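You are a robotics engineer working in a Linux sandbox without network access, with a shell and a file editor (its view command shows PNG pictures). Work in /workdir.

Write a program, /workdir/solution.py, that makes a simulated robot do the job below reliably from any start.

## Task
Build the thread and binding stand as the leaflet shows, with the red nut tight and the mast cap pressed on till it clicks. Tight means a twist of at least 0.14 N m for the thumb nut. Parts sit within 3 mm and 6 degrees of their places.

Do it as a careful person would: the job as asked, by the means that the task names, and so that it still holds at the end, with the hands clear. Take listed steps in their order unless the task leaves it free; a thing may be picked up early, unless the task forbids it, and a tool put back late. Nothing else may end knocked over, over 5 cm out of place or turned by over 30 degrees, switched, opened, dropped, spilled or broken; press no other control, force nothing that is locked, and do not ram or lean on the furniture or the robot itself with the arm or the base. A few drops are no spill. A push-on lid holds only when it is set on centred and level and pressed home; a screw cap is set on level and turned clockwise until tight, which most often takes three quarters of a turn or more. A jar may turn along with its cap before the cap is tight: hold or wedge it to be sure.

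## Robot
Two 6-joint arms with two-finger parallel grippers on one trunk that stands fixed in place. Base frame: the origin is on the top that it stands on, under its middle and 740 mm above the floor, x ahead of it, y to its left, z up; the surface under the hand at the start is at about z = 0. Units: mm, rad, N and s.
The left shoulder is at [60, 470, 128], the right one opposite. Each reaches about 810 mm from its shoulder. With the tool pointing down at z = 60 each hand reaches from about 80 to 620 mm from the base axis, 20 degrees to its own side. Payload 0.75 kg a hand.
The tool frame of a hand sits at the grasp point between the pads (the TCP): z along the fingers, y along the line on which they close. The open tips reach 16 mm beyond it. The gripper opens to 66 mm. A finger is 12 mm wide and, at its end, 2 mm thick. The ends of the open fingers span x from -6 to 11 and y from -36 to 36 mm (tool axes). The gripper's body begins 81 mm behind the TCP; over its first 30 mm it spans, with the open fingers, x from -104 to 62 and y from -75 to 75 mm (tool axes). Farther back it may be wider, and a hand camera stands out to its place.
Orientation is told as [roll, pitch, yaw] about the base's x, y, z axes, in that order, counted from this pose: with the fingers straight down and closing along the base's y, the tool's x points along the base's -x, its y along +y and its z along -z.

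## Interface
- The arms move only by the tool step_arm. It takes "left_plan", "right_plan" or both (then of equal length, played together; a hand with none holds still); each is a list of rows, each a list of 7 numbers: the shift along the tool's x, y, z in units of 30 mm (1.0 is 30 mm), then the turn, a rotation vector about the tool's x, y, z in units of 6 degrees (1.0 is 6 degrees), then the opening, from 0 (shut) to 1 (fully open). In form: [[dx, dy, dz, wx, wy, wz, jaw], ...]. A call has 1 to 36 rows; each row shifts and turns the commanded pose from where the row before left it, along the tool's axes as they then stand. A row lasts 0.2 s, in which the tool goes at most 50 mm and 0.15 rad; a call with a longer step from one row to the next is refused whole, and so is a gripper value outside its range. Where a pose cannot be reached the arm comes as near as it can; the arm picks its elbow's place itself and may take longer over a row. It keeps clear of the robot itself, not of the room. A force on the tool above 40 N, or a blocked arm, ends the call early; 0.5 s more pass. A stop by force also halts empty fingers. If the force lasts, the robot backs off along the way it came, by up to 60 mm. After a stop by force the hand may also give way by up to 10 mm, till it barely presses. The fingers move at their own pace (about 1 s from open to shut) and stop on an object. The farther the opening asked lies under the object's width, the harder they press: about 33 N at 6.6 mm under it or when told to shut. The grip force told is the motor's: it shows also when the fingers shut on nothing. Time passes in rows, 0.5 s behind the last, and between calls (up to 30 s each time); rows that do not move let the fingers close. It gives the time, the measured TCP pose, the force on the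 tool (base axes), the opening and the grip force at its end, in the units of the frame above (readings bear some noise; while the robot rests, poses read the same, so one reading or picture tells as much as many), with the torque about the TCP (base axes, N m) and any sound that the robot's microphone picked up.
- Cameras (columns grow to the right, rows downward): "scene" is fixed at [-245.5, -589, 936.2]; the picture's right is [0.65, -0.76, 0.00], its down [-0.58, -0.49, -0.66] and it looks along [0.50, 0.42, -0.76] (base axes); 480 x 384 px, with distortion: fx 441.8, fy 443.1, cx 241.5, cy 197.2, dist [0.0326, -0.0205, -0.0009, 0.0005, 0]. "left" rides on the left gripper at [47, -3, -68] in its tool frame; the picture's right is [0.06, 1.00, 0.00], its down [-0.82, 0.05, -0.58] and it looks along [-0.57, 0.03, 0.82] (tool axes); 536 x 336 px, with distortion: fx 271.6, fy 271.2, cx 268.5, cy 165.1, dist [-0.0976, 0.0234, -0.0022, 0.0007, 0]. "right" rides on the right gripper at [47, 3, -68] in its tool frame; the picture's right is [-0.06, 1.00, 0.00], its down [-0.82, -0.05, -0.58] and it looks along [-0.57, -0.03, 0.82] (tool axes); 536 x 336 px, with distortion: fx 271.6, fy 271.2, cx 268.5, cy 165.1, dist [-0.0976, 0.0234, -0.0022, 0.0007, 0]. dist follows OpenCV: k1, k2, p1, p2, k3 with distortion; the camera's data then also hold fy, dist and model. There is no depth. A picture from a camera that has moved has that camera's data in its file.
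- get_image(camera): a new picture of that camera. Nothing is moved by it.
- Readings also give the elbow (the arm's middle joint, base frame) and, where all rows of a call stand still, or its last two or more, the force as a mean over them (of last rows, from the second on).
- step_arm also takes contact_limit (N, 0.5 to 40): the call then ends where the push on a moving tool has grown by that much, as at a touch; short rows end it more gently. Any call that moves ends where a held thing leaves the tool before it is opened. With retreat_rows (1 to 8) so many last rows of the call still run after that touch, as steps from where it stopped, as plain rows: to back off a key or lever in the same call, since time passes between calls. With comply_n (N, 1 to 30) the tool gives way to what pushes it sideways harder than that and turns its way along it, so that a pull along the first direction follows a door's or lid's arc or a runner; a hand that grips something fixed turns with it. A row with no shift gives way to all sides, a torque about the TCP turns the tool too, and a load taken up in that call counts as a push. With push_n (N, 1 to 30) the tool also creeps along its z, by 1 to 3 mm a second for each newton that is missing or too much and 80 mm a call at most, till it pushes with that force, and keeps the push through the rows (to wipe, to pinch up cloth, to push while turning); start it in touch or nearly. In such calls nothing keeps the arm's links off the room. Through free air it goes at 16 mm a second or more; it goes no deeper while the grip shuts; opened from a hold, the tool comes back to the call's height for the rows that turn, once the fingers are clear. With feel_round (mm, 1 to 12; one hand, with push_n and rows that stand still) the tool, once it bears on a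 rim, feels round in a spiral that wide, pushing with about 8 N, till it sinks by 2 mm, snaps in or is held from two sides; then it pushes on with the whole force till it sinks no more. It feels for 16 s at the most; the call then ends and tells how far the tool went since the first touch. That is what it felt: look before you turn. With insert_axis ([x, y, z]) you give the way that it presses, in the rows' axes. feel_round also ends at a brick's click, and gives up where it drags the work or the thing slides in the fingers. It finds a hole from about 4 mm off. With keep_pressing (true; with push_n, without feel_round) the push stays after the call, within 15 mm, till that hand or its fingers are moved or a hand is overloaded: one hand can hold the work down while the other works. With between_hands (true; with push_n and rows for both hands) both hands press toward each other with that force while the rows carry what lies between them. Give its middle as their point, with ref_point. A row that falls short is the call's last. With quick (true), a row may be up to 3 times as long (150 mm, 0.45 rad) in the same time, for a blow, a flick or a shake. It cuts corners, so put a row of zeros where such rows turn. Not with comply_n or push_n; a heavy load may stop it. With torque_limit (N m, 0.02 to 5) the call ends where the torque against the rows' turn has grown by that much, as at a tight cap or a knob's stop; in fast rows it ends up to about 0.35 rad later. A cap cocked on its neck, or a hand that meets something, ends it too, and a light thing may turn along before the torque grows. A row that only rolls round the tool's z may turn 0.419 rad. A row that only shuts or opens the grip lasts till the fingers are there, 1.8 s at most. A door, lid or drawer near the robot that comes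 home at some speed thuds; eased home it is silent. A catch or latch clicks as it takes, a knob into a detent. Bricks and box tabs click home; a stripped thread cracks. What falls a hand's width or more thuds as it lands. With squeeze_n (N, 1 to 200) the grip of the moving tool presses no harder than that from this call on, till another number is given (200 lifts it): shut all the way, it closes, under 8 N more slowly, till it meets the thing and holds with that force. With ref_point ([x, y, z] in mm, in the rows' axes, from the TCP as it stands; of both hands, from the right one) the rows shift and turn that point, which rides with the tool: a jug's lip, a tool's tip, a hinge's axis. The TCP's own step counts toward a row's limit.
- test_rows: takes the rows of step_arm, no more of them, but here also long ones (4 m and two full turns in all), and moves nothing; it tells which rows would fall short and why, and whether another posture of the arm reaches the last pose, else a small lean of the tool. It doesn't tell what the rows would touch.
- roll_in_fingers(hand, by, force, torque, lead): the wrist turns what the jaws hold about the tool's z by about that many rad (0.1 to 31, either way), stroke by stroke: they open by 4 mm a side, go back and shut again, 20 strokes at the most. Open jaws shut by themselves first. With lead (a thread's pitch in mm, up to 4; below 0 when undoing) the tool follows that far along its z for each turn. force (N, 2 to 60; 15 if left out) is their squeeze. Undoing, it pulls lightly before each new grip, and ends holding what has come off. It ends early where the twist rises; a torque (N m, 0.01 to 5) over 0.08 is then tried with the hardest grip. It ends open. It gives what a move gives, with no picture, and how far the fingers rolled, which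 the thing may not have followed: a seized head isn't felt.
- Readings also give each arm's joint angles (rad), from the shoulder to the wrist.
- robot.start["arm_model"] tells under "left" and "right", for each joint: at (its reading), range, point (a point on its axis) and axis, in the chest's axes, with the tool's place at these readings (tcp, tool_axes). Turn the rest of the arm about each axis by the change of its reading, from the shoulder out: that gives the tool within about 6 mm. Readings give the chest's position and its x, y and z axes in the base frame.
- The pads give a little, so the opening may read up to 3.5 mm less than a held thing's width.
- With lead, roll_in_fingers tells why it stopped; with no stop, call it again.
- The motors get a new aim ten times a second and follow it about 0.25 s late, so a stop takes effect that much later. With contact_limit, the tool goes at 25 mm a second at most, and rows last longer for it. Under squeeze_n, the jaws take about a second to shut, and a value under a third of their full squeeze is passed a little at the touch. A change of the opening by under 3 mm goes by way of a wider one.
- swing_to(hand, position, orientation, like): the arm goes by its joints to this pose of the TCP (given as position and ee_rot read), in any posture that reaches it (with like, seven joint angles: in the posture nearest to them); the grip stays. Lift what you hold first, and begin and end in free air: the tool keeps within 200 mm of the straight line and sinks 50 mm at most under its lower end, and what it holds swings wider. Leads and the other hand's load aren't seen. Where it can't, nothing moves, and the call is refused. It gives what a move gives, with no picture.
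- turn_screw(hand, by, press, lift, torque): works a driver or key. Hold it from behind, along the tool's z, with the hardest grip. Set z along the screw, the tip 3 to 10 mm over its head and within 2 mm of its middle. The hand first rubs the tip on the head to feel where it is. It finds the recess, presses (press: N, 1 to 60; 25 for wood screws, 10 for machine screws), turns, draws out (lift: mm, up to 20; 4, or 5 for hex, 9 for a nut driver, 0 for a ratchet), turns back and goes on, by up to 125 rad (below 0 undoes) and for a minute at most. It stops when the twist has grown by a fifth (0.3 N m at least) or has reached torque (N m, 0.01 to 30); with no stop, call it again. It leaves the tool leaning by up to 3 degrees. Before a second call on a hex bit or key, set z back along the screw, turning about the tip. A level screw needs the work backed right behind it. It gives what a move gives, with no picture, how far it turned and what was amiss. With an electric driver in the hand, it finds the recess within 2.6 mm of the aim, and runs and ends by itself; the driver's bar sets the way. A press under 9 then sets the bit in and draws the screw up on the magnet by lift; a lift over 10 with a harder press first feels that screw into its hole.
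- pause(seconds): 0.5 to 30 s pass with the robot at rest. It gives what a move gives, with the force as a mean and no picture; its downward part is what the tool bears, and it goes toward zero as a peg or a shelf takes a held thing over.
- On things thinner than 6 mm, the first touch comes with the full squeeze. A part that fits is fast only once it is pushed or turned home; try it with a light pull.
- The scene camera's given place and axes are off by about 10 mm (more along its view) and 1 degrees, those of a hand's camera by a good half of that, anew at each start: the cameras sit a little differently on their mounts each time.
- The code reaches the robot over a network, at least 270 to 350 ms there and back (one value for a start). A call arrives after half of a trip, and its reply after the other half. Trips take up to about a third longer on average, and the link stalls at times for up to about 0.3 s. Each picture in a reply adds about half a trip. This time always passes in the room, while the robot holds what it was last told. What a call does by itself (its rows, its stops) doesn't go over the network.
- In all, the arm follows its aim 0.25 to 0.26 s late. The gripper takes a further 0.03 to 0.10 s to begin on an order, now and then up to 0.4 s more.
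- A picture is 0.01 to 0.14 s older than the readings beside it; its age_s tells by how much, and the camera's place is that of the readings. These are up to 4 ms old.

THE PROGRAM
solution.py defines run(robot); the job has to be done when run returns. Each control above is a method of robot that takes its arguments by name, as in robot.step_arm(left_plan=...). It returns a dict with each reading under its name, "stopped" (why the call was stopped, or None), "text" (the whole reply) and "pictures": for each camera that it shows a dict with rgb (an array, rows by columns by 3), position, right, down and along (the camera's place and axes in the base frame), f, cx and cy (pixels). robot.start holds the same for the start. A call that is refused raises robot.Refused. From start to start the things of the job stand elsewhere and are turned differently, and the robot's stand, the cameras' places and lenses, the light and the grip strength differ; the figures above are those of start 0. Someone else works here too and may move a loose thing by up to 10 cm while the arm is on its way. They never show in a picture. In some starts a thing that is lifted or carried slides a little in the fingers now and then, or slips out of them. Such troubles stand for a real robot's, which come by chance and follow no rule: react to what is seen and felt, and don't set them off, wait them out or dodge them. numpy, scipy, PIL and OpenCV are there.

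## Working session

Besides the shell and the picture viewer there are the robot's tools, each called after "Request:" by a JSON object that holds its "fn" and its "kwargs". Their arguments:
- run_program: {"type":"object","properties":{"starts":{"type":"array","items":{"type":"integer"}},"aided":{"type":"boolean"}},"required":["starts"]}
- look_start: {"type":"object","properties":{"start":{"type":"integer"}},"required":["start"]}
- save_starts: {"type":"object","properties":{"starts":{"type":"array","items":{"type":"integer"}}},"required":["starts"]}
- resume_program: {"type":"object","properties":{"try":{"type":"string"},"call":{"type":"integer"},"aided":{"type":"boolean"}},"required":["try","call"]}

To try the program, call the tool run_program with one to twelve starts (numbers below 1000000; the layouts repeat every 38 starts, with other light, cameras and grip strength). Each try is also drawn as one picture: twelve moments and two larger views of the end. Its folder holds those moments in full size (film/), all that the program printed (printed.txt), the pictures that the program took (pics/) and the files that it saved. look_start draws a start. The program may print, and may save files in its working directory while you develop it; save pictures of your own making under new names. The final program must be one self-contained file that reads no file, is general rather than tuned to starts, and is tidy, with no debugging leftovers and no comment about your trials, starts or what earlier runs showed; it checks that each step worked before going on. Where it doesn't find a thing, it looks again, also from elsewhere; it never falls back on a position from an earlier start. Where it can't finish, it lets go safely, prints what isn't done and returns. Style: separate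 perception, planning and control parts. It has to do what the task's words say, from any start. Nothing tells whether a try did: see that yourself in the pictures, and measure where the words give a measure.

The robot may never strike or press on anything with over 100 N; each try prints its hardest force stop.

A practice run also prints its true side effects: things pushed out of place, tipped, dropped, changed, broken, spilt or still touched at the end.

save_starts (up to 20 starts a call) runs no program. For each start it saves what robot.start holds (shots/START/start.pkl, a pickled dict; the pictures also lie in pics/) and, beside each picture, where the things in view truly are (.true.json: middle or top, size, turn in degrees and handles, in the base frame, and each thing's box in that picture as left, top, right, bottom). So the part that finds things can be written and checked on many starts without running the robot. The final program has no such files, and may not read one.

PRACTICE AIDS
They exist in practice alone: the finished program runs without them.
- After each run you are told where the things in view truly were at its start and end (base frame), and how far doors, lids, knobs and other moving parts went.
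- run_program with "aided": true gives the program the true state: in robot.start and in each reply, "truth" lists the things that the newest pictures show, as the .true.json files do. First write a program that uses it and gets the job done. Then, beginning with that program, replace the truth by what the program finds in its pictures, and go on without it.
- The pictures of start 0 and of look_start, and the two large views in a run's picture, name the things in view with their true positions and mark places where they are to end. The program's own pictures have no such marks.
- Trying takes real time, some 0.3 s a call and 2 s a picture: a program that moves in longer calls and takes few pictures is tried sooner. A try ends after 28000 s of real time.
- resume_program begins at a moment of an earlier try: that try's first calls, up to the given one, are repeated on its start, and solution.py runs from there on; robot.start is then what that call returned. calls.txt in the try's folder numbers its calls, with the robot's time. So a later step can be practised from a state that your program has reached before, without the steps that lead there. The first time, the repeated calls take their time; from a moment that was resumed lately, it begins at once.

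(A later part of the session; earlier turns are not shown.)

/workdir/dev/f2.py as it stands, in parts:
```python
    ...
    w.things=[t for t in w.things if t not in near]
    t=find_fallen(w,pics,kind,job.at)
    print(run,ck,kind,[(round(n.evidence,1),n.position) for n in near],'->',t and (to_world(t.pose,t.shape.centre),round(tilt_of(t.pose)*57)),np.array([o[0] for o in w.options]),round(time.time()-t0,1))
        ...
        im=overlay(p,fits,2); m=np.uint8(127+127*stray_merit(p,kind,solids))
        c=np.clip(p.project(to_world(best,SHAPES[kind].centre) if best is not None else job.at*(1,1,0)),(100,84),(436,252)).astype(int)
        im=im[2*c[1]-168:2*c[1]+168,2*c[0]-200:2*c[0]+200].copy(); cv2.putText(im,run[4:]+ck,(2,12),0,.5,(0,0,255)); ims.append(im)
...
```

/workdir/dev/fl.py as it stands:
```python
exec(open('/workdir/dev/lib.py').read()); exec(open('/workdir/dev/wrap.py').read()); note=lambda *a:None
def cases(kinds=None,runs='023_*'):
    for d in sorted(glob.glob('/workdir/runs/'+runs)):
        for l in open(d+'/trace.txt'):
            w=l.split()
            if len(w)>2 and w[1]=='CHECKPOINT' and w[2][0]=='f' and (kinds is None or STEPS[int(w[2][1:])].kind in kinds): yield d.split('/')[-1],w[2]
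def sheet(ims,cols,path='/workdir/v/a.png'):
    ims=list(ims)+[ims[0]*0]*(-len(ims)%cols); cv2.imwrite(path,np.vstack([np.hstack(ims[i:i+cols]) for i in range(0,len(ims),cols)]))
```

```bash
cd /workdir && cat src/70_control.py src/80_survey.py src/90_job.py
```

```text
# ======================================================================================
# Control 1: moving a hand along true poses, against the joints' sag and friction
# ======================================================================================

class Setback(Exception):
    """A step did not work as planned."""


class NoWay(Setback):
    """A pose cannot be reached; nothing has moved."""


class Dropped(Setback):
    """The fingers hold nothing."""


SAG = np.array([0, 3.0, 2.6, 20, 10, 0]) * 1e-3              # rad per N m of weight
DRAG = np.array([2.7, 1.0, 7.0, 3.0, 3.5, 3.5]) * 1e-3      # rad that a moving joint trails
DRAG_PER_LOAD = np.array([0, 2.0, 0, 0, 0, 0]) * 1e-3
FELL_SHORT = 12.0
ROW_SHIFT, ROW_TURN = 30.0, math.radians(6)


def row_between(start, end, jaw):
    step = inverse(start) @ end
    return [*(step[:3, 3] / ROW_SHIFT).tolist(), *(turn_vector(step[:3, :3]) / ROW_TURN).tolist(), jaw]


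class Hand:
    """One arm. `command` is the pose that the robot was last told, `held` the thing in the fingers."""

    def __init__(self, robot, world, side):
        self.robot, self.world, self.side, self.model = robot, world, side, world.arms[side]
        self.command = tool_reading(robot.start, side)
        self.jaw, self.held, self.reply, self.sounds = 1.0, None, robot.start, ""
        self.sense, self.bias, self.posture = np.zeros(6), np.zeros(6), self.model.joints

    @property
    def pose(self):
        return self.model.pose

    @property
    def goal(self):
        """The true pose that the last move aimed at."""
        return forward(self.model.shoulder, self.posture)

    @property
    def upthrust(self):
        """The upward force that the motors report; on the way down, friction accounts for some of it."""
        return self.reply[self.side + "_ft_force"][2]

    @property
    def torque(self):
        """The torque that the motors report against turning clockwise, seen from above."""
        return self.reply[self.side + "_ft_torque"][2]

    def take_in(self, reply):
        self.reply, self.sounds = reply, self.sounds + str(reply.get("heard") or "")
        for side, model in self.world.arms.items():
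            if side + "_position" in reply:
                model.read(tool_reading(reply, side))
                model.opening, model.angles = reply[side + "_opening"], reply[side + "_joint angles"]
        return reply

    def aim_for(self, joints, push=0.0):
        """The command that brings the joints, moving as `sense` says, to a true posture."""
        load = self.model.torques(joints, push)
        trail = SAG * load - self.sense * (DRAG + DRAG_PER_LOAD * np.abs(load)) + self.bias
        return forward(SHOULDERS[self.side], joints - self.model.errors(load) - trail)

    def rows_to(self, aim):
        shift, angle = gap_between(self.command, aim)
        stages = [self.command, *blend(self.command, aim, 1 + int(max(shift / 48, angle / 0.145)))]
        self.command = aim
        return [row_between(start, end, self.jaw) for start, end in zip(stages, stages[1:])]

    def rows_along(self, postures, onward=False):
        rows, last, self.posture = [], self.posture if onward else self.model.joints, postures[-1]
        for joints in postures:
            self.sense, last = np.clip(self.sense + (joints - last) / 0.002, -1, 1), joints
            rows += self.rows_to(self.aim_for(joints))
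        return rows

    def still(self, count):
        return [[0.0] * 6 + [self.jaw]] * count

    def play(self, rows, **options):
        """Plays rows; False if the robot ended them early."""
        for first in range(0, len(rows), 36):
            reply = self.take_in(self.robot.step_arm(**{self.side + "_plan": rows[first:first + 36]}, **options))
            if reply["stopped"]:
                return False
        return True

    def resync(self):
        """Gives the robot an absolute command again after it has changed the command by itself."""
        self.sense[:], self.posture = 0, self.model.joints
        for rise in (0, 15, 40, 80):
            self.command = shifted(self.aim_for(self.model.joints), rise * UP)
            angles = Rotation.from_matrix(self.command[:3, :3] @ TOOL_DOWN).as_euler("xyz")
            with suppress(self.robot.Refused):
                return self.take_in(self.robot.swing_to(hand=self.side, position=self.command[:3, 3].tolist(),
                                                        orientation=angles.tolist(), like=list(self.model.angles)))
        self.command = tool_reading(self.reply, self.side)

    def between(self, waypoints, stride=34.0):
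        """Postures a row apart along joint moves through the waypoints."""
        postures = [self.model.joints]
        for end in waypoints:
            tools = forward(self.model.shoulder, np.linspace(postures[-1], end, 9))
            shift, angle = 8 * np.max([gap_between(*pair) for pair in zip(tools, tools[1:])], axis=0)
            count = 2 + int(max(shift / stride, angle / 0.12))
            share = np.linspace(0, 1, count + 1)[1:, None]
            postures += list(postures[-1] + (share - np.sin(2 * np.pi * share) / 4 / count) * (end - postures[-1]))
            postures.append(end)
        return postures[1:-1]

    def follow(self, postures, free=True, onward=False):
        """Moves through true postures. A move through free air teaches how far the joints trail."""
        start = self.model.joints
        played = self.play(self.rows_along(postures, onward))
        if not played or (free and norm(self.pose[:3, 3] - self.goal[:3, 3]) > FELL_SHORT):
            reason = self.reply["stopped"] or "held back"
            self.resync()
            if self.held and "left the tool" in reason:
                self.lose()
            if free:
                self.back_out(np.array([start, *postures]))
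            raise Setback(f"the {self.side} hand was {reason}")
        if free:
            miss = np.clip(self.model.joints - postures[-1], -0.02, 0.02)
            self.bias += np.where(np.abs(postures[-1] - start) > 0.004, 0.5, 0.2) * miss

    def back_out(self, postures):
        """Marks where a move was held up as a place to avoid, and goes back a little the way it came."""
        reached = Space.sweep(self.model.joints, postures).argmin()
        self.world.bumps[self.side].append(postures[min(reached + 1, len(postures) - 1)])
        self.play(self.rows_along(postures[reached::-1][:6]))
        self.resync()

    def lose(self):
        thing, self.held = self.held, None
        self.world.forget(thing)
        raise Dropped(f"the {thing.kind} is not in the fingers")

    def check_hold(self):
        if self.model.opening < 0.6 * GRIPS[self.held.kind].width - 1.5:
            self.lose()

    def space(self, **options):
        load = (self.held.shape, self.held.local) if self.held else None
        return Space(self.world, self.side, self.model.opening, load, **options)

    def travel(self, tool):
        """Goes round all obstacles to a pose."""
        space = self.space()
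        goal, valid = space.postures(tool)
        waypoints = space.route(self.model.joints, goal) if valid else None
        if waypoints is None:
            raise NoWay(f"the {self.side} hand finds no free way")
        self.follow(self.between(waypoints))

    def slide(self, tool, stride=12.0, free=True, onward=False):
        """Goes straight to a pose, from where the hand is or (onward) from the last move's goal."""
        start = self.goal if onward else self.pose
        shift, angle = gap_between(start, tool)
        joints = solve_joints(self.model.shoulder, blend(start, tool, 2 + int(max(shift / stride, angle / 0.08))))
        if not np.isfinite(joints).all():
            raise NoWay(f"the {self.side} hand cannot reach there")
        self.follow(joints, free, onward)

    def may_reach(self, tools, opening):
        """Asks the robot, without moving, whether it would let the hand take these poses in turn."""
        postures = solve_joints(self.model.shoulder, np.array(tools))
        if not np.isfinite(postures).all():
            return False
        aims = [self.command, *map(self.aim_for, [*np.linspace(self.model.joints, postures[0], 5)[1:], *postures[1:]])]
        rows = [row_between(start, end, opening / FULL_OPENING) for start, end in zip(aims, aims[1:])]
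        return "fall short" not in self.robot.test_rows(**{self.side + "_plan": rows})["text"]

    def press(self, force):
        """Bears straight down where the hand stands, by commanding as much more as the joints give."""
        self.posture = self.model.joints
        if not self.play(self.rows_to(self.aim_for(self.posture, force)) + self.still(1)):
            self.resync()

    def twist(self, wrist, pace=0.4, **options):
        """Turns the last joint alone to an angle, by `pace` rad a row; False if the robot ended that early."""
        angle = wrist - self.posture[5]
        count = 1 + int(abs(angle) / pace)
        played = self.play([[0, 0, 0, 0, 0, angle / count / ROW_TURN, self.jaw]] * count, **options)
        self.command = self.command @ pose(rotation=about(2, angle))
        self.posture = np.r_[self.posture[:5], wrist if played else self.model.joints[5]]
        return played

    def set_jaws(self, opening, **options):
        self.jaw = float(np.clip(opening / FULL_OPENING, 0, 1))
        self.play(self.still(1), **options)

    def picture(self):
        data = self.robot.get_image(camera=self.side)["pictures"][self.side]
        return Picture(self.side, data, self.model.opening, self.world.arms[OTHER[self.side]].balls())

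    def look(self, *subjects):
        """Takes a picture and updates the world; returns the things measured in it."""
        return self.world.absorb(self.picture(), subjects)

    def go_to_one_of(self, tools):
        """Travels to the first of these poses to which there is a way; False if there is none."""
        for tool in tools[:3]:
            with suppress(NoWay):
                self.travel(tool)
                return True
        return False


def move_together(hands, waypoints):
    """Plays joint moves of both hands at once."""
    plans = [hand.rows_along(hand.between([goal])) for hand, goal in zip(hands, waypoints)]
    length = max(len(rows) for rows in plans)
    plans = [rows + hand.still(length - len(rows)) for hand, rows in zip(hands, plans)]
    for first in range(0, length, 36):
        reply = hands[0].take_in(hands[0].robot.step_arm(
            **{hand.side + "_plan": rows[first:first + 36] for hand, rows in zip(hands, plans)}))
        if reply["stopped"]:
            for hand in hands:
                hand.resync()
            break


# ======================================================================================
# Control 2: looking round
# ======================================================================================

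# heading toward the robot's middle (degrees), distance from the shoulder, height, lean, further yaw (degrees)
SURVEY_VIEWS = ((55, 300, 320, -0.2, 0), (55, 290, 300, 0, 45), (55, 290, 300, -0.1, -45), (60, 310, 270, -0.35, 0),
                (100, 222, 310, -0.36, 0), (65, 212, 310, -0.38, 0), (25, 200, 310, -0.38, 0), (3, 220, 320, -0.2, 30),
                (12, 220, 320, -0.2, -40), (35, 290, 320, -0.2, -40), (35, 350, 320, 0.2, -40), (55, 330, 320, 0.1, 0))
SURVEY_JAWS = (1, 1, 1, 1, 1, 1, 0.6, 1, 1, 1, 0.25, 1)
REST_VIEW = (10, 230, 300, -0.2, 0)


def view_pose(side, heading, distance, height, lean, yaw):
    inward = -np.sign(SHOULDERS[side][1])
    heading, yaw = inward * math.radians(heading), inward * math.radians(yaw)
    spot = SHOULDERS[side][:2] + distance * np.array([math.cos(heading), math.sin(heading)])
    return pose((*spot, height), tool_rotation(heading + yaw, lean))


def rest(hand):
    """Takes the hand out of the other's way, and renews its command there."""
    tool = view_pose(hand.side, *REST_VIEW)
    if gap_between(hand.pose, tool)[0] > 30:
        hand.travel(tool)
        hand.resync()


def leave_start(hand):
    """Backs the hand toward its shoulder and up, clear of whatever stands near it."""
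    outward = (hand.pose[:3, 3] - hand.model.shoulder) * (1, 1, 0)
    distance = norm(outward)
    tool = shifted(hand.pose, -outward / distance * max(15, distance - 450))
    tool[2, 3] = max(tool[2, 3], 285)
    hand.slide(tool, 30, free=False)
    hand.slide(pose(hand.model.shoulder * (1, 1, 0) + outward / distance * 280 + 320 * UP,
                    tool_rotation(math.atan2(outward[1], outward[0]), -0.1)), 30, free=False)
    hand.resync()


def survey(world, hands):
    """Looks at the table from high up with both hands, and finds the things and the arms' errors."""
    pictures = []
    for hand in hands:
        leave_start(hand)
    for view, jaw in zip(SURVEY_VIEWS, SURVEY_JAWS):
        for hand in hands:
            hand.jaw = jaw
        move_together(hands, [solve_joints(SHOULDERS[hand.side], view_pose(hand.side, *view)) for hand in hands])
        pictures += [hand.picture() for hand in hands]
    for first in (0, 1):
        for jaw in sorted(set(SURVEY_JAWS), reverse=True):
            world.calibrate_fingers([picture for picture, used in zip(pictures[first::2], SURVEY_JAWS) if used == jaw])
    for find, least in ((world.find_leaflet, 1.2), (world.find_rack, 2.2), (world.find_walls, 0)):
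        for picture in pictures:
            world.absorb(picture)
        for picture in pictures:
            world.aim(picture)
        find(pictures)
        world.things = [thing for thing in world.things if thing.evidence > least or thing.kind not in COLOURS]
    world.detail_base(world.one("base"))


# ======================================================================================
# The job
# ======================================================================================

SKILLS = {"blue cone": Centring, "yellow cone": Centring, "nut": Screwing, "cap": Capping}


class Job:
    ATTEMPTS = 8

    def __init__(self, robot):
        self.world = World(robot.start)
        self.hands = {side: Hand(robot, self.world, side) for side in SHOULDERS}
        self.done = 0

    def candidates(self, kind):
        things = [thing for thing in self.world.all(kind, "table", "rack") if thing.evidence > 1.2 or thing.place == "rack"]
        return self.world.all(kind, "seat") or things[:COUNTS.get(kind, 1)]

    def look_round(self, spot, sides):
        """Pictures of a spot on the table from so many sides, each by the nearer hand that can."""
        points = np.array([(x, y, 15) for x in (-50, 0, 50) for y in (-50, 0, 50)]) + spot * (1, 1, 0)
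        pictures = []
        for _ in range(sides):
            sights = [(spot - picture.eye) * (1, 1, 0) / norm((spot - picture.eye)[:2]) for picture in pictures]
            for side in sorted(SHOULDERS, key=lambda side: norm(SHOULDERS[side] - spot)):
                hand = self.hands[side]
                rest(self.hands[OTHER[side]])
                hand.jaw = 1.0
                if hand.go_to_one_of(vantages(self.world, side, points, (), avoid=sights, **TOP_VIEW)):
                    pictures.append(hand.picture())
                    self.world.absorb(pictures[-1])
                    break
        return pictures

    def search(self, kind):
        """Looks for a part round where it was last seen, then all over the table; checks each find from a second side."""
        centre = self.world.last_seen.get(kind, np.array([300.0, 0, 0]))
        grid = [np.array([x, y, 0.0]) for x in (110, 330, 550) for y in range(-620, 600, 190)]
        checked = []
        for spot in [None, centre, *sorted(grid, key=lambda spot: norm(spot - centre))]:
            if spot is not None:
                self.look_round(spot, 1)
            for thing in self.world.all(kind, "table"):
                if thing not in checked and not self.candidates(kind):
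                    checked.append(thing)
                    self.look_round(thing.position, 2)
            if self.candidates(kind):
                return
        raise Setback(f"no {kind} is found")

    def plan(self, seat):
        """A carry for the seat's part, and the spot on the table where it ends if one hand cannot do it."""
        world, target, things = self.world, seat.at(seat.step.seat), self.candidates(seat.step.kind)
        for _ in range(25):
            carries = [plan_carry(world, thing, thing.pose, target, seat.drop) for thing in things]
            carry, spot = max(filter(None, carries), key=lambda option: option.merit, default=None), None
            if not carry:
                relays = (plan_relay(world, thing, target, seat.drop) for thing in things)
                carry, spot = next(filter(None, relays), (None, None))
            if not carry:
                break
            note('carry', carry.side, carry.merit, carry.thing.position, carry.grip[2, 3], tilt_of(carry.grip @ pose(rotation=TOOL_DOWN)) * 57, spot is not None and spot[:2, 3])
            rest(self.hands[OTHER[carry.side]])
            if body_allows(self.hands[carry.side], carry.thing, carry.grip):
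                return carry, spot
        raise Setback(f"the {seat.step.kind} is out of reach")

    def fetch(self, seat):
        """Takes a part for the seat, by way of the table if need be; returns the hand that holds it."""
        for _ in range(3):
            if not self.candidates(seat.step.kind):
                self.search(seat.step.kind)
            carry, spot = self.plan(seat)
            hand = self.hands[carry.side]
            take(hand, carry.thing, carry.grip)
            if spot is None:
                return hand
            set_on_table(hand, spot)
        raise Setback(f"the {seat.step.kind} cannot be brought to the stand")

    def mount(self, step):
        seat = Seat(self.world, step)
        hand = next((hand for hand in self.hands.values() if hand.held), None) or self.fetch(seat)
        watcher = self.hands[OTHER[hand.side]]
        rest(watcher)
        SKILLS.get(step.kind, Fitting)(hand, watcher, seat).carry_out()

    def put_aside(self, hand):
        for spot in free_spots(self.world, hand.held):
            with suppress(NoWay):
                return set_on_table(hand, spot)

    def recover(self, step):
        """Frees the hands after a setback; a part is put down to be taken anew, only a pole stays in the hand."""
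        seat = Seat(self.world, step)
        for hand in self.hands.values():
            if hand.held:
                hand.play(hand.still(4))
                hand.check_hold()
                offset = seat.offset(hand.held)
                if norm(offset[:2]) < 15 and offset[2] < step.gates[0] + 10:
                    hand.slide(holding_pose(hand, seat.at(step.gates[0] + OVERHEAD)), 6, free=False)
                if hand.held.kind not in POLES:
                    rest(self.hands[OTHER[hand.side]])
                    self.put_aside(hand)

    def carry_out(self, step):
        for _ in range(self.ATTEMPTS):
            try:
                return self.mount(step)
            except Setback as setback:
                trouble = setback
                note('SETBACK', setback)
            try:
                self.recover(step)
            except Setback as setback:
                note('SETBACK in recovery', setback)
        raise trouble
```

```bash
cd /workdir && cat src/85_skills.py; cat exp/e7.py exp/e10.py mk.sh
```

```text
# ======================================================================================
# Control 3: taking, carrying and letting go
# ======================================================================================

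def holding_pose(hand, frame):
    """The tool pose that gives the held part this pose, with the least spin."""
    thing = hand.held
    spin = yaw_of(inverse(frame) @ thing.pose)
    if thing.kind in SYMMETRY:
        spin -= wrap(spin, 2 * np.pi / SYMMETRY[thing.kind])
    return frame @ pose(rotation=about(2, spin)) @ inverse(thing.local)


def sinking_drag(hand):
    """The upthrust that the joints' friction feigns, read after a free descent."""
    return np.clip(hand.upthrust, 2, 9)


def sink(hand, depths, upthrust):
    """Goes on down to each depth in turn; False as soon as the hand meets that much upthrust."""
    start = hand.goal
    for depth in depths:
        hand.slide(shifted(start, -depth * UP), 6, free=False, onward=True)
        if hand.upthrust > upthrust:
            return False
    return True


def body_allows(hand, thing, grip):
    """Whether the robot, which keeps well off its own body, lets the hand take a part by this grip."""
    if min(norm(thing.position - frame[:3, 3]) for _, frame in hand.world.fixtures) > 260:
        return True
    rest(hand)
    tool = thing.pose @ grip
    nudged = [shifted(tool, (x, y, -3)) for x in (-4, 4) for y in (-4, 4)]
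    if hand.may_reach([shifted(backed(tool, HOVER), 70 * UP), backed(tool, HOVER), *nudged], jaw_opening(thing.kind)):
        return True
    hand.world.bumps[hand.side].append(solve_joints(hand.model.shoulder, tool))
    return False


def settle(hand, tool, leeway):
    """Slides onto a pose, and again from a little way back if the joints stuck and left the hand off it."""
    for attempt in range(4):
        if (np.abs(to_local(tool, hand.pose[:3, 3])) < np.add(leeway, 0.3 * max(attempt - 1, 0))).all():
            break
        if attempt:
            hand.slide(backed(tool, 16), 8)
        hand.slide(tool, 5)


def take(hand, thing, grip):
    """Grips a part where the camera confirms it, and lifts it free."""
    world, lift = hand.world, lift_of(thing)
    hand.jaw = jaw_opening(thing.kind) / FULL_OPENING
    hand.travel(backed(thing.pose @ grip, HOVER))
    seen = hand.look(thing, thing.parent)
    if thing in seen or thing.parent in seen:
        if not np.isfinite(station_merit(working_room(world, hand.side, thing), (thing.pose @ grip)[None], lift, 0)[0]):
            raise Setback(f"there is no room to take the {thing.kind} that way")
        hand.slide(backed(thing.pose @ grip, 20))
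        hand.look(thing)
    if thing not in world.things or (thing not in seen and thing.parent not in seen):
        world.forget(thing)
        raise Setback(f"the {thing.kind} is not where it was")
    settle(hand, thing.pose @ grip, (1.5, 2.0, 5.0) if thing.kind in POLES else (2.0, 3.0, 1.8))
    hand.set_jaws(0)
    world.grasp(thing, hand.model, grip)
    hand.held = thing
    hand.check_hold()
    if lift:
        hand.slide(shifted(hand.pose, lift * UP), 8, free=False)
        hand.check_hold()
    hand.look()


def bring_over(hand, target, drop):
    """Carries the held part to `drop` above a target pose; returns the tool pose at the target."""
    thing = hand.held
    merit, tool = best_setting(working_room(hand.world, hand.side, thing, slim=True), thing.kind, inverse(thing.local), target, drop, 0)
    if not np.isfinite(merit):
        raise NoWay(f"the {thing.kind} cannot be set down there as it is held")
    hand.travel(shifted(tool, drop * UP))
    hand.check_hold()
    hand.look()
    return tool


def let_go(hand, kind):
    """Opens the fingers and draws the hand back."""
    hand.held = None
    hand.set_jaws(leaving_opening(kind))
    hand.slide(backed(hand.pose, HOVER), 10, free=False)


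def set_on_table(hand, spot):
    thing = hand.held
    bring_over(hand, spot, OVERHEAD)
    hand.slide(holding_pose(hand, shifted(spot, 4 * UP)), 5)
    sink(hand, np.arange(3, 14, 1.6), sinking_drag(hand) + 3)
    thing.hang(None, pose(thing.position * (1, 1, 0), about(2, yaw_of(thing.pose))), resting(thing.kind, 2))
    thing.place = "table"
    let_go(hand, thing.kind)
    hand.look(thing)


# ======================================================================================
# Control 4: fitting a part onto the stand
# ======================================================================================

class Seat:
    """The upright axis that a step's part goes onto: that of a socket, the stud, or the pole that stands there."""

    def __init__(self, world, step):
        self.step, self.base = step, world.one("base")
        self.stack = [thing for thing in world.things if thing.parent is self.base
                      and thing.place == "stand" and abs(thing.local[1, 3] - step.y) < 10]
        self.pole = next((thing for thing in self.stack if thing.kind in POLES), None)
        self.axis = self.pole or next(thing for thing in self.stack if thing.kind in dict(FITTINGS))

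    def at(self, height):
        return self.axis.pose @ pose((0, 0, height - BASE_TOP))

    def offset(self, thing):
        """Where a part's underside is: off the axis (x, y) and its height."""
        return to_local(self.at(0), thing.position)

    def carries(self, thing):
        """Whether a part is past the first gate."""
        offset = self.offset(thing)
        return norm(offset[:2]) < 15 and offset[2] < self.step.gates[0] - 2

    @property
    def drop(self):
        return self.step.gates[0] - self.step.seat + OVERHEAD


class Fitting:
    """One hand threads its part onto a seat while the other hand's camera watches from the side."""

    PLAY, SIDES = 0.3, 1            # how far off the axis the part may come to lie; views that its check needs

    def __init__(self, hand, watcher, seat):
        self.hand, self.watcher, self.seat, self.step = hand, watcher, seat, seat.step
        self.world, self.thing = hand.world, hand.held
        self.sights, self.stations, self.drag = [], [], 5.0
        self.home, self.expected, self.fast = self.step.seat, self.step.seat, True

    @property
    def height(self):
        return self.seat.offset(self.thing)[2]

    def watch_from_new_side(self):
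        """Moves the watcher to where it sees the seat from a direction not used lately."""
        heights = np.linspace(max(self.step.seat + 5, self.step.gates[0] - 60), self.step.gates[0] + 20, 6)
        points = to_world(self.seat.at(0), heights[:, None] * UP)
        subjects = [self.thing, self.seat.base, *self.seat.stack]
        self.watcher.jaw = 1.0
        if self.watcher.go_to_one_of(vantages(self.world, self.watcher.side, points, subjects,
                                              avoid=self.sights[-2:], keep_off=self.stations, **SIDE_VIEW)):
            sight = (points[0] - self.watcher.model.camera.position) * (1, 1, 0)
            self.sights.append(sight / norm(sight))
        return self.observe()

    def observe(self):
        self.world.disturb(self.seat.base, self.seat.pole)
        return self.watcher.look(self.seat.axis)

    def measure_afresh(self):
        """Doubts what the pictures have told so far, and looks from two more sides."""
        self.seat.base.shake(self.seat.at(0), [1.5, 1.5, 0, 0, 0, 0.003])
        self.seat.axis.shake(self.seat.at(BASE_TOP), [0.2, 0.2, 0, 0, 0, 0] + bool(self.seat.pole) * np.array([0, 0, 0, 0.008, 0.008, 0]))
        self.thing.shake(self.hand.pose @ pose(PAD), [1, 1, 1, 0.01, 0.02, 0.01])
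        for _ in range(2):
            self.watch_from_new_side()

    def pose_at(self, height, offset=(0, 0)):
        return holding_pose(self.hand, self.seat.at(height) @ pose((*offset, 0)))

    def line_up(self):
        """Holds the part over the seat and measures both from two sides."""
        tool = self.hand.pose
        if not self.seat.carries(self.thing):
            tool = bring_over(self.hand, self.seat.at(self.step.seat), self.seat.drop)
            self.hand.slide(self.pose_at(self.step.gates[0] + 14), 6)
        self.stations = [tool, backed(tool, HOVER)]
        for _ in range(2):
            self.watch_from_new_side()
            note('lined', self.seat.offset(self.thing) - (0, 0, self.step.gates[0]), (inverse(self.seat.at(0)) @ self.thing.pose)[:2, 2] * 57)

    def hover_at(self, height, offset, run_up, free):
        """Comes down to a height with a run-up, again if the joints stuck and left the part off its aim."""
        for attempt in range(3 if free else 1):
            if attempt or self.height < height + run_up - 4:
                self.hand.slide(self.pose_at(height + run_up, offset), 7, free=False)
            self.hand.slide(self.pose_at(height, offset), 4, free)
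            self.drag = sinking_drag(self.hand) if free else self.drag
            miss = self.seat.offset(self.thing) - (*offset, height)
            if norm(miss[:2]) < self.step.slack + 0.2 * attempt and abs(miss[2]) < 2:
                break

    def lower(self, end):
        """Lowers the part, in short steps wherever it may catch, till something bears it or it is past the end."""
        top, first = self.height, self.step.gates[0]
        if top > first - 3:
            if not sink(self.hand, top - first + np.arange(0.5, 6, 1.6), self.drag + 3):
                return
        top = height = self.height
        depths = []
        while height > end:
            height -= np.clip(min(abs(height - mark) for mark in (*self.step.gates[1:], self.step.seat) if mark < height + 9) - 1, 2.5, 14)
            depths.append(top - height)
        sink(self.hand, depths, self.drag + 4.5)

    def is_down(self):
        """Whether the part may be let go. The roll falls the last bit, since a finger is in its bore."""
        return self.height < self.step.seat + (7.5 if self.step.kind == "roll" else 2.5)

    def thread(self):
        """Pecks lightly wherever the part catches, till it is down on its seat."""
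        step = self.step
        beliefs = {gate: HoleBelief(step.slack) for gate in step.gates}
        catch = step.gates[0]
        for attempt in range(30):
            outside = catch == step.gates[0]
            self.hover_at(catch + 2.5, beliefs[catch].best() if catch in beliefs else (0, 0), 12 if outside else 6, outside)
            self.lower(step.seat + 6 if step.kind == "roll" else step.seat - 7)
            self.hand.check_hold()
            self.observe()
            note('down', step.kind, self.seat.offset(self.thing), (inverse(self.seat.at(0)) @ self.thing.pose)[:2, 2] * 57, self.hand.upthrust)
            if self.is_down():
                return
            catch = next((gate for gate in step.gates if abs(self.height - gate) < 3), min(self.height, step.gates[0]))
            if catch in beliefs:
                beliefs[catch].missed_at(self.seat.offset(self.thing)[:2])
            if attempt % 6 == 3:
                self.hand.slide(self.pose_at(catch + (14 if catch == step.gates[0] else 6)), 7, free=False)
                self.measure_afresh()
                beliefs = {gate: HoleBelief(step.slack) for gate in step.gates}
        raise Setback(f"the {step.kind} does not slip on")

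    def fasten(self):
        """Most parts hold by their weight."""

    def leave(self):
        """Lets go, and takes the part to lie on its seat."""
        kind, seat = self.step.kind, self.seat
        spin = yaw_of(inverse(seat.base.pose) @ self.thing.pose)
        spin = wrap(spin, 2 * np.pi / SYMMETRY[kind]) if kind in SYMMETRY else 0.0
        local = pose(to_local(seat.base.pose, seat.at(self.expected)[:3, 3]), about(2, spin))
        self.world.forget(self.thing)
        self.thing = self.world.add(kind, seat.base, local, [self.PLAY, self.PLAY, 0.2 if kind in POLES else 1.0, 0.012, 0.012, 0.03], "seat")
        let_go(self.hand, kind)

    def check(self):
        """Raises a setback unless the watcher sees the part in its place."""
        thing, self.stations = self.thing, []
        seen = int(bool(self.sights) and thing in self.observe())
        for _ in range(3):
            if not (seen and self.is_home()):
                thing.shake(thing.pose, [0.3, 0.3, 2.0, 0.02, 0.02, 0.03])
            if seen < self.SIDES or not self.is_home():
                seen += thing in self.watch_from_new_side()
        note('placed', thing.kind, seen, self.fast, self.seat.offset(thing), thing.local[:2, 2] * 57)
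        if not seen:
            self.world.forget(thing)
            raise Setback(f"the {thing.kind} is not on the stand")
        if not (self.fast and self.is_home()):
            raise Setback(f"the {thing.kind} is not home")
        thing.place = "stand"

    def is_home(self):
        miss = self.seat.offset(self.thing) - self.home * UP
        return norm(miss[:2]) < 2.0 and norm(miss) < 2.8 and tilt_of(self.thing.pose) < math.radians(5)

    def carry_out(self):
        self.hand.sounds = ""
        try:
            self.line_up()
            if not self.is_down():
                self.thread()
            self.fasten()
        except Dropped:
            if norm(self.seat.offset(self.thing)[:2]) > 15:
                raise
        self.leave()
        self.check()


class Centring(Fitting):
    """Sets a cone, which has play round its holder, down once more and right in the middle."""

    PLAY, SIDES = 1.5, 2

    def fasten(self):
        self.hover_at(self.step.seat + 2, (0, 0), 14, True)
        note('centred', self.seat.offset(self.thing), (inverse(self.seat.at(0)) @ self.thing.pose)[:2, 2] * 57)


class Screwing(Fitting):
    """Turns the nut down its thread, stroke by stroke, till the wrist feels it tight."""

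    LEAD, TRAVEL, TORQUE, SWING = 1.25, 7.2, 0.25, 2.6

    def __init__(self, hand, watcher, seat):
        super().__init__(hand, watcher, seat)
        self.home, self.fast = self.step.seat - self.TRAVEL, False

    def regrip(self):
        """Winds the open fingers back, and shuts them on the nut where it now is."""
        hand = self.hand
        hand.twist(-self.SWING)
        tool = self.seat.at(self.expected + 4 + PAD[2]) @ pose(rotation=TOOL_DOWN)
        settle(hand, tool @ pose(rotation=about(2, yaw_of(inverse(tool) @ hand.pose))), (1.5, 1.5, 2.5))
        hand.set_jaws(0)

    def stroke(self):
        """Turns forward, slowly where the nut may be about to bear; False if the torque stops it."""
        hand = self.hand
        brisk = min(hand.posture[5] + (self.expected - self.home - 1.3) * 2 * np.pi / self.LEAD, self.SWING)
        free = brisk < hand.posture[5] + 0.4 or hand.twist(brisk, torque_limit=self.TORQUE)
        return free and (brisk == self.SWING or hand.twist(self.SWING, 0.08, torque_limit=self.TORQUE))

    def proves_tight(self):
        """Leans on the nut in small steps till the wrist reads the full torque at rest, twice running."""
        readings = [0.0]
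        while len(readings) < 9 and min(readings[-2:]) < self.TORQUE:
            self.hand.twist(self.hand.posture[5] + (0.04 if readings[-1] < self.TORQUE else 0.005))
            readings.append(self.hand.torque)
        note('proof', readings)
        return min(readings[-2:]) >= self.TORQUE

    def fasten(self):
        hand = self.hand
        rest(self.watcher)
        self.sights, self.expected = [], self.height
        for _ in range(14):
            hand.check_hold()
            start = hand.model.joints[5]
            free = self.stroke()
            self.fast = not free and self.proves_tight()
            self.expected = max(self.home, self.expected - (hand.model.joints[5] - start) * self.LEAD / (2 * np.pi))
            note('stroke', start, hand.model.joints[5], self.expected, to_local(self.seat.at(0), hand.pose[:3, 3]), hand.model.opening)
            hand.set_jaws(leaving_opening("nut"))
            if not free:
                hand.resync()
            if self.fast:
                break
            self.regrip()


class Capping(Fitting):
    """Presses the cap straight down, harder and harder, till it clicks."""

    def __init__(self, hand, watcher, seat):
        super().__init__(hand, watcher, seat)
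        self.fast = False

    def fasten(self):
        for force in range(6, 40, 3):
            self.fast = any(sound in self.hand.sounds for sound in ("snap", "click"))
            note('press', force - 3, self.fast, self.hand.reply[self.hand.side + '_ft_force'], self.seat.offset(self.thing))
            if self.fast or self.hand.upthrust > 33:
                break
            self.hand.press(force)
        self.hand.press(0)
exec(open('/workdir/exp/e8.py').read().split('def run')[0])
def run(robot):
    robot=Rec(robot)
    try:
        if RESUME: job=restore(*RESUME)
        else:
            job=Job(robot); job.start=which(robot); note('start',job.start); survey(job.world,list(job.hands.values())); checkpoint(job,'0'); note('start',job.start,job.world.walls,[(k,[round(t.evidence,1) for t in job.world.all(k)]) for k in SHAPES if job.world.all(k)])
        for i in (UNTIL.get(job.start,range(19)) if isinstance(UNTIL,dict) else range(UNTIL)):
            if i<job.done: continue
            note('=====',i,STEPS[i].kind); job.carry_out(STEPS[i]); job.done=i+1; checkpoint(job,str(job.done))
        for h in job.hands.values(): rest(h)
        print('all done')
    except Exception as e: note('CRASH',traceback.format_exc()); print('crash',repr(e)[:100])
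exec(open('/workdir/exp/e8.py').read().split('def run')[0])
def drop_test(job,i,rng):
    step=STEPS[i]; seat=Seat(job.world,step); hand=job.fetch(seat); rest(job.hands[OTHER[hand.side]]); thing=hand.held
    merit, tool = best_setting(working_room(hand.world, hand.side, thing, slim=True), thing.kind, inverse(thing.local), seat.at(step.seat), seat.drop, 0)
    space=hand.space(); goal,_=space.postures(shifted(tool,seat.drop*UP)); P=hand.between(space.route(hand.model.joints,goal))
    k=min(int(rng.uniform(0,1)**1.3*len(P)),len(P)-3)
    rows=hand.rows_along(P[:k+1]); hand.jaw=min(1,(GRIPS[thing.kind].width+3.5)/66); rows+=hand.rows_along(P[k+1:k+3],True)
    at=forward(hand.model.shoulder,P[k+1])@thing.local
    if not hand.play(rows): hand.resync()
    hand.play(hand.still(5)); hand.held=None; job.world.forget(thing); note('DROP',step.kind,k,len(P),at[:3,3],hand.sounds); hand.sounds=''
    job.pics=job.look_round(at[:3,3],3); job.at=at; job.kind=step.kind
    for p in job.pics: p.fits=[]
    checkpoint(job,'f%d'%i); job.pics=None
def run(robot):
    robot=Rec(robot)
    try:
        job=Job(robot); job.start=which(robot); survey(job.world,list(job.hands.values())); checkpoint(job,'0'); rng=np.random.default_rng(job.start)
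        for i in UNTIL[job.start]:
            note('=====',i,STEPS[int(abs(i))].kind)
            if i>=0 and isinstance(i,int): job.carry_out(STEPS[i]); continue
            try: drop_test(job,int(abs(i)),rng)
            except Setback as e: note('SETBACK',e); job.recover(STEPS[int(abs(i))])
        for h in job.hands.values(): rest(h)
        print('all done')
    except Exception as e: note('CRASH',traceback.format_exc()); print('crash',repr(e)[:100])
#!/bin/bash
# mk.sh experiment until [run checkpoint]: builds solution.py for development
cd /workdir; cat src/[0-9]*.py dev/wrap.py exp/tools.py exp/$1.py > solution.py
echo "UNTIL=$2" >> solution.py
if [ -n "$3" ]; then echo "RESUME=('$3','$4')" >> solution.py; grep "CHECKPOINT $4 " runs/$3/trace.txt; else echo "RESUME=None" >> solution.py; fi
python -m py_compile solution.py
```

```bash
cd /workdir && sed -i 's/find_fallen(w,pics,kind,job.at)/find_fallen(w,pics,kind,job.at[:3,3])/; s/job.at\*(1,1,0)/job.at[:3,3]*(1,1,0)/' dev/f2.py && time python dev/f2.py pin,mast 0 8; cat dev/wrap.py exp/tools.py; cat exp/e8.py | head -30
```

```text
023_start12 f16 mast [] -> (array([396.72, 105.58,  21.22]), 89) [0.26 0.32 0.27 0.28 0.31 0.32 0.42 0.46 0.23 0.2 ] 5.5
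023_start16 f0 pin [] -> (array([541.76, 310.38,  73.03]), 84) [ 0.38  0.38 -0.01  0.01 -0.01  0.01  0.33  0.33  0.39  0.4 ] 2.1
023_start16 f1 pin [] -> (array([550.8 ,  77.34,  77.42]), 69) [ 0.28  0.28  0.31  0.3  -0.01  0.01  0.34  0.3   0.01 -0.01] 2.0
023_start16 f16 mast [] -> None [0.15 0.1  0.3  0.26 0.23 0.21 0.17 0.18 0.22 0.19] 3.8
023_start17 f1 pin [] -> None [ 0.29  0.28 -0.01  0.01 -0.01  0.01 -0.01  0.01 -0.01  0.01] 2.4
023_start17 f16 mast [] -> None [ 0.19  0.2   0.13  0.12  0.2  -0.01  0.21  0.19 -0.01  0.14] 2.8
023_start18 f0 pin [] -> (array([394.55,  -5.78,  11.2 ]), 90) [ 0.32  0.38  0.25  0.27  0.21  0.24  0.28  0.27 -0.01  0.01] 3.3
023_start18 f1 pin [] -> (array([574.67, 117.14,  86.84]), 77) [ 0.01 -0.01  0.01 -0.01  0.23  0.24 -0.01  0.01  0.28  0.32] 1.6


# ---- development wrapper: logs calls, saves checkpoints, resumes ----
import pickle, sys, time, types, traceback
np.set_printoptions(precision=2, suppress=True, linewidth=200)
class _Un(pickle.Unpickler):
    def find_class(s, m, n): return globals()[n] if m == 'sol' else super().find_class(m, n)
    def persistent_load(s, k): return _REC[0] if k == 'robot' else SHAPES[k]
class _Pk(pickle.Pickler):
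    def persistent_id(s, o):
        if isinstance(o, Rec): return 'robot'
        if isinstance(o, Shape): return next((k for k, v in SHAPES.items() if v is o), None)
_REC = [None]
class Rec:
    def __init__(s, robot, n=0):
        s.r, s.n, s.start, s.Refused = robot, n, robot.start, robot.Refused; _REC[0] = s
        s.f = open('calls.pkl', 'wb'); s.t = open('trace.txt', 'w'); s.put('start', {}, robot.start)
    def put(s, name, kw, r):
        pickle.dump((s.n, name, kw, r), s.f); s.f.flush()
    def __getattr__(s, name):
        def call(**kw):
            s.n += 1
            try: r = getattr(s.r, name)(**kw)
            except s.Refused as e: s.put(name, kw, {'refused': str(e)}); note('REFUSED', name, e); raise
            s.put(name, kw, r); return r
        return call
def note(*a):
    r = _REC[0]; print(r.n, *[round(float(x), 3) if isinstance(x, (float, np.floating)) else x for x in a], file=r.t, flush=True)
def checkpoint(job, name):
    m = sys.modules.setdefault('sol', types.ModuleType('sol'))
    for k, v in list(globals().items()):
        if isinstance(v, type) and v.__module__ in (globals().get('__name__'), 'builtins', 'sol') and k[0] != '_' and v.__qualname__ == k:
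            v.__module__ = 'sol'; setattr(m, k, v)
    _Pk(open('ck_%s.pkl' % name, 'wb')).dump((_REC[0].n, job)); note('CHECKPOINT', name, 'cpu', time.process_time())
def restore(run, name):
    n, job = _Un(open('/workdir/runs/%s/ck_%s.pkl' % (run, name), 'rb')).load()
    if _REC[0]: _REC[0].n = n
    return job
_follow=Hand.follow
def follow(self,postures,free=True,onward=False):
    q0=self.model.joints; b=self.bias.copy(); _follow(self,postures,free,onward); e=self.model.joints-postures[-1]
    d=self.pose[:3,3]-forward(self.model.shoulder,postures[-1])[:3,3]
    pickle.dump((self.side,q0,np.array(postures),self.sense.copy(),b,self.model.load,e,free and (self.held.kind if self.held else 'none')),open('moves.pkl','ab'))
    note('   move',self.side,len(postures),'err',d,'F',self.reply[self.side+'_ft_force'],self.model.opening)
Hand.follow=follow
def look(self,*subjects):
    p=self.picture(); seen=self.world.absorb(p,subjects); n=_REC[0].n
    cv2.imwrite('o_%03d.jpg'%n,show(p,2)); held=[(t.kind,t.local[:3,3],t.local[:2,2]*57) for t in self.world.things if t.place=='hand']
    note('   look',self.side,len(seen),'failed',[k for f,ok,k in p.fits if not ok and k[:3]!='new'],[k for f,ok,k in p.fits if ok and k[:3]=='new'],*(held[0] if held else ()))
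    return seen
Hand.look=look
_ti=Hand.take_in
def take_in(self,r):
    odd=[l for l in r['text'].split('\n') if l.split(':')[0] not in r and l.strip()]
    if odd or r['stopped']: note('  TEXT',r['stopped'],'|'.join(odd)[:500])
    return _ti(self,r)
Hand.take_in=take_in
def overlay(pic,fits,k=2):
    im=cv2.resize(np.clip(pic.image,0,255).astype(np.uint8)[...,::-1],None,fx=k,fy=k,interpolation=cv2.INTER_CUBIC)
    for f,ok,label in fits:
        if not len(f.local): continue
        U=pic.project(to_world(f.frame,f.local))
        for u in U[::2]: cv2.circle(im,tuple(((u+.5)*k*16-8).astype(int)),12,(255,0,255) if ok else (0,0,255),-1,cv2.LINE_AA,4)
        cv2.putText(im,label,tuple((U.mean(0)*k+[8,-8]).astype(int)),0,.5,(255,0,0),1)
    return im
def show(pic,k=1): return overlay(pic,[(f,ok,'%s %.2f %.0f'%(n,f.support,f.surprise)) for f,ok,n in pic.fits if ok or n[:3]!='new'],k)
def which(robot):
    k=np.r_[robot.start['left_position'],robot.start['right_position']]
    return min(range(38),key=lambda s:(lambda d:norm(np.r_[d['left_position'],d['right_position']]-k))(pickle.load(open(f'/workdir/shots/{s}/start.pkl','rb'))))
def run(robot):
    robot=Rec(robot)
    try:
        if RESUME: job=restore(*RESUME)
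        else:
            job=Job(robot); job.start=which(robot); survey(job.world,list(job.hands.values())); checkpoint(job,'0'); note('start',job.start,job.world.walls,[(k,[round(t.evidence,1) for t in job.world.all(k)]) for k in SHAPES if job.world.all(k)])
        for i in UNTIL[job.start]:
            if i<job.done: continue
            note('=====',i,STEPS[i].kind); job.carry_out(STEPS[i]); job.done=i+1; checkpoint(job,str(job.done))
    except Exception as e: note('CRASH',traceback.format_exc()); print('crash',repr(e)[:100])
real	0m26.812s
user	0m26.798s
sys	0m0.696s
```

View /workdir/v/a.png

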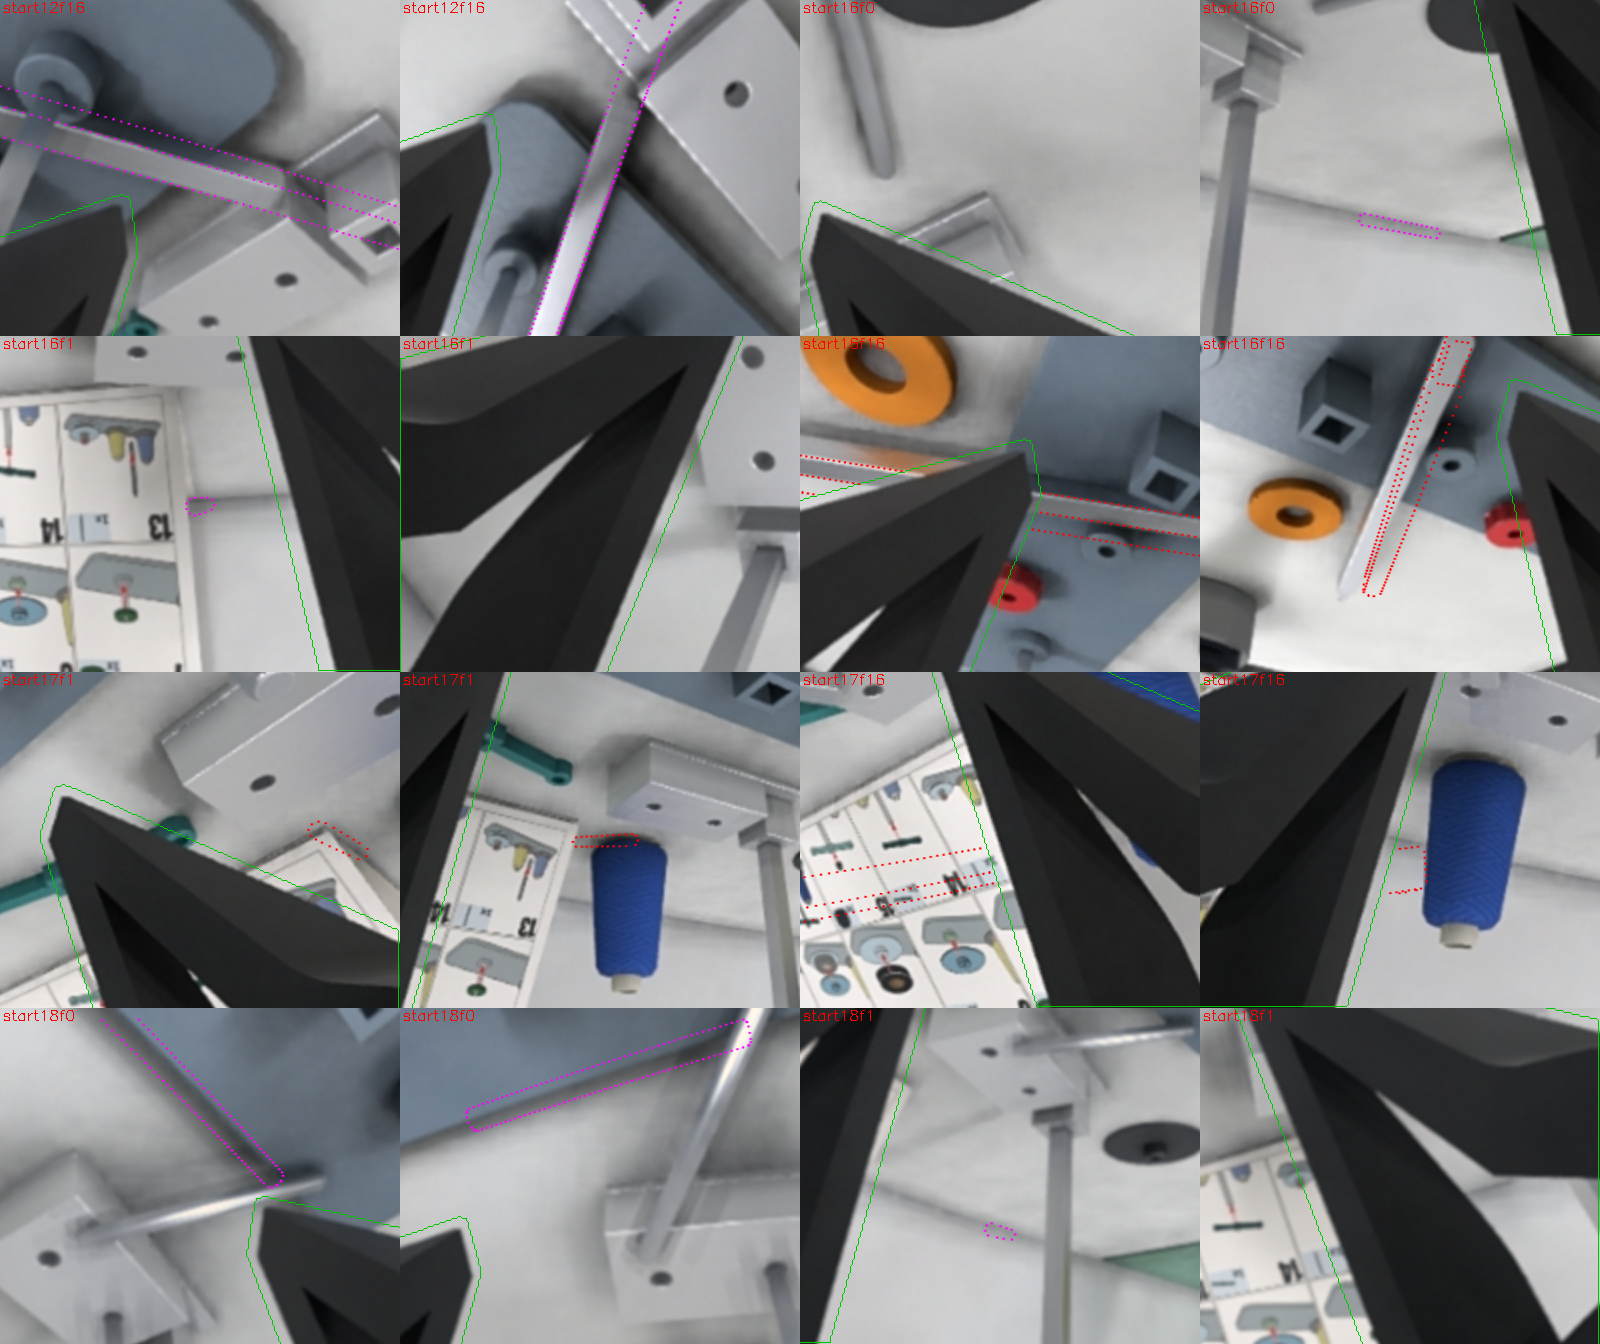

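```bash
cd /workdir && nproc && free -g && grep -h SETBACK runs/0*/trace.txt | sed 's/^[0-9]* //' | sort | uniq -c | sort -rn | head -30; grep -l "not where" runs/0*/trace.txt; ls runs/021_start10 | grep -v '^o_' | head -40; ls runs | tr '\n' ' '
```

```text
2
               total        used        free      shared  buff/cache   available
Mem:               3           0           3           0           0           3
Swap:              0           0           0
     24 SETBACK the roll is out of reach
     24 SETBACK the foam is out of reach
     17 SETBACK the left hand fell short
     10 SETBACK the nut is not home
      8 SETBACK the left hand finds no free way
      8 SETBACK in recovery the left hand fell short
      7 SETBACK the right hand was stopped: None
      2 SETBACK the holder is not where it was
      2 SETBACK the felt is not where it was
      1 SETBACK the roll is not in the fingers
      1 SETBACK the right hand was stopped in row 1 (right hand): the held thing left the tool; the commanded pose is now the measured one
      1 SETBACK the right hand fell short
      1 SETBACK the plate is not in the fingers
      1 SETBACK the nut is not where it was
      1 SETBACK the left hand was stopped in row 12 (left hand): the held thing left the tool; the commanded pose is now the measured one
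      1 SETBACK the left hand was stopped in row 11 (left hand): the held thing left the tool; the commanded pose is now the measured one
      1 SETBACK the guide does not slip on
      1 SETBACK the disc is not where it was
      1 SETBACK the cap does not slip on
      1 SETBACK in recovery the yellow cone is not in the fingers
      1 SETBACK in recovery the roll is not in the fingers
      1 SETBACK in recovery the plate is not in the fingers
runs/018_start2/trace.txt
runs/020_start13/trace.txt
runs/021_start1/trace.txt
runs/021_start21/trace.txt
runs/022_start1/trace.txt
runs/022_start29/trace.txt
002_start1 004_start0 005_start0 006_start0 007_start1 007_start15 007_start27 007_start29 008_start10 008_start13 008_start14 008_start2 008_start20 008_start24 008_start3 008_start30 008_start34 008_start37 008_start6 008_start9 009_start0 009_start1 010_start0 010_start1 011_start0 012_start0 013_start0 014_start0 015_start0 016_start0 017_start0 017_start1 018_start0 018_start1 018_start2 018_start3 019_start0 019_start1 019_start13 019_start3 019_start4 019_start5 019_start7 019_start9 020_start0 020_start13 020_start2 020_start4 020_start5 020_start6 020_start7 021_start0 021_start1 021_start11 021_start15 021_start19 021_start2 021_start21 021_start28 021_start29 021_start3 021_start34 021_start7 022_start1 022_start19 022_start2 022_start21 022_start29 022_start7 023_start0 023_start11 023_start12 023_start16 023_start17 023_start18 023_start22 023_start28 023_start3 023_start5 023_start6 023_start8 ls: cannot access 'runs/021_start10': No such file or directory
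```

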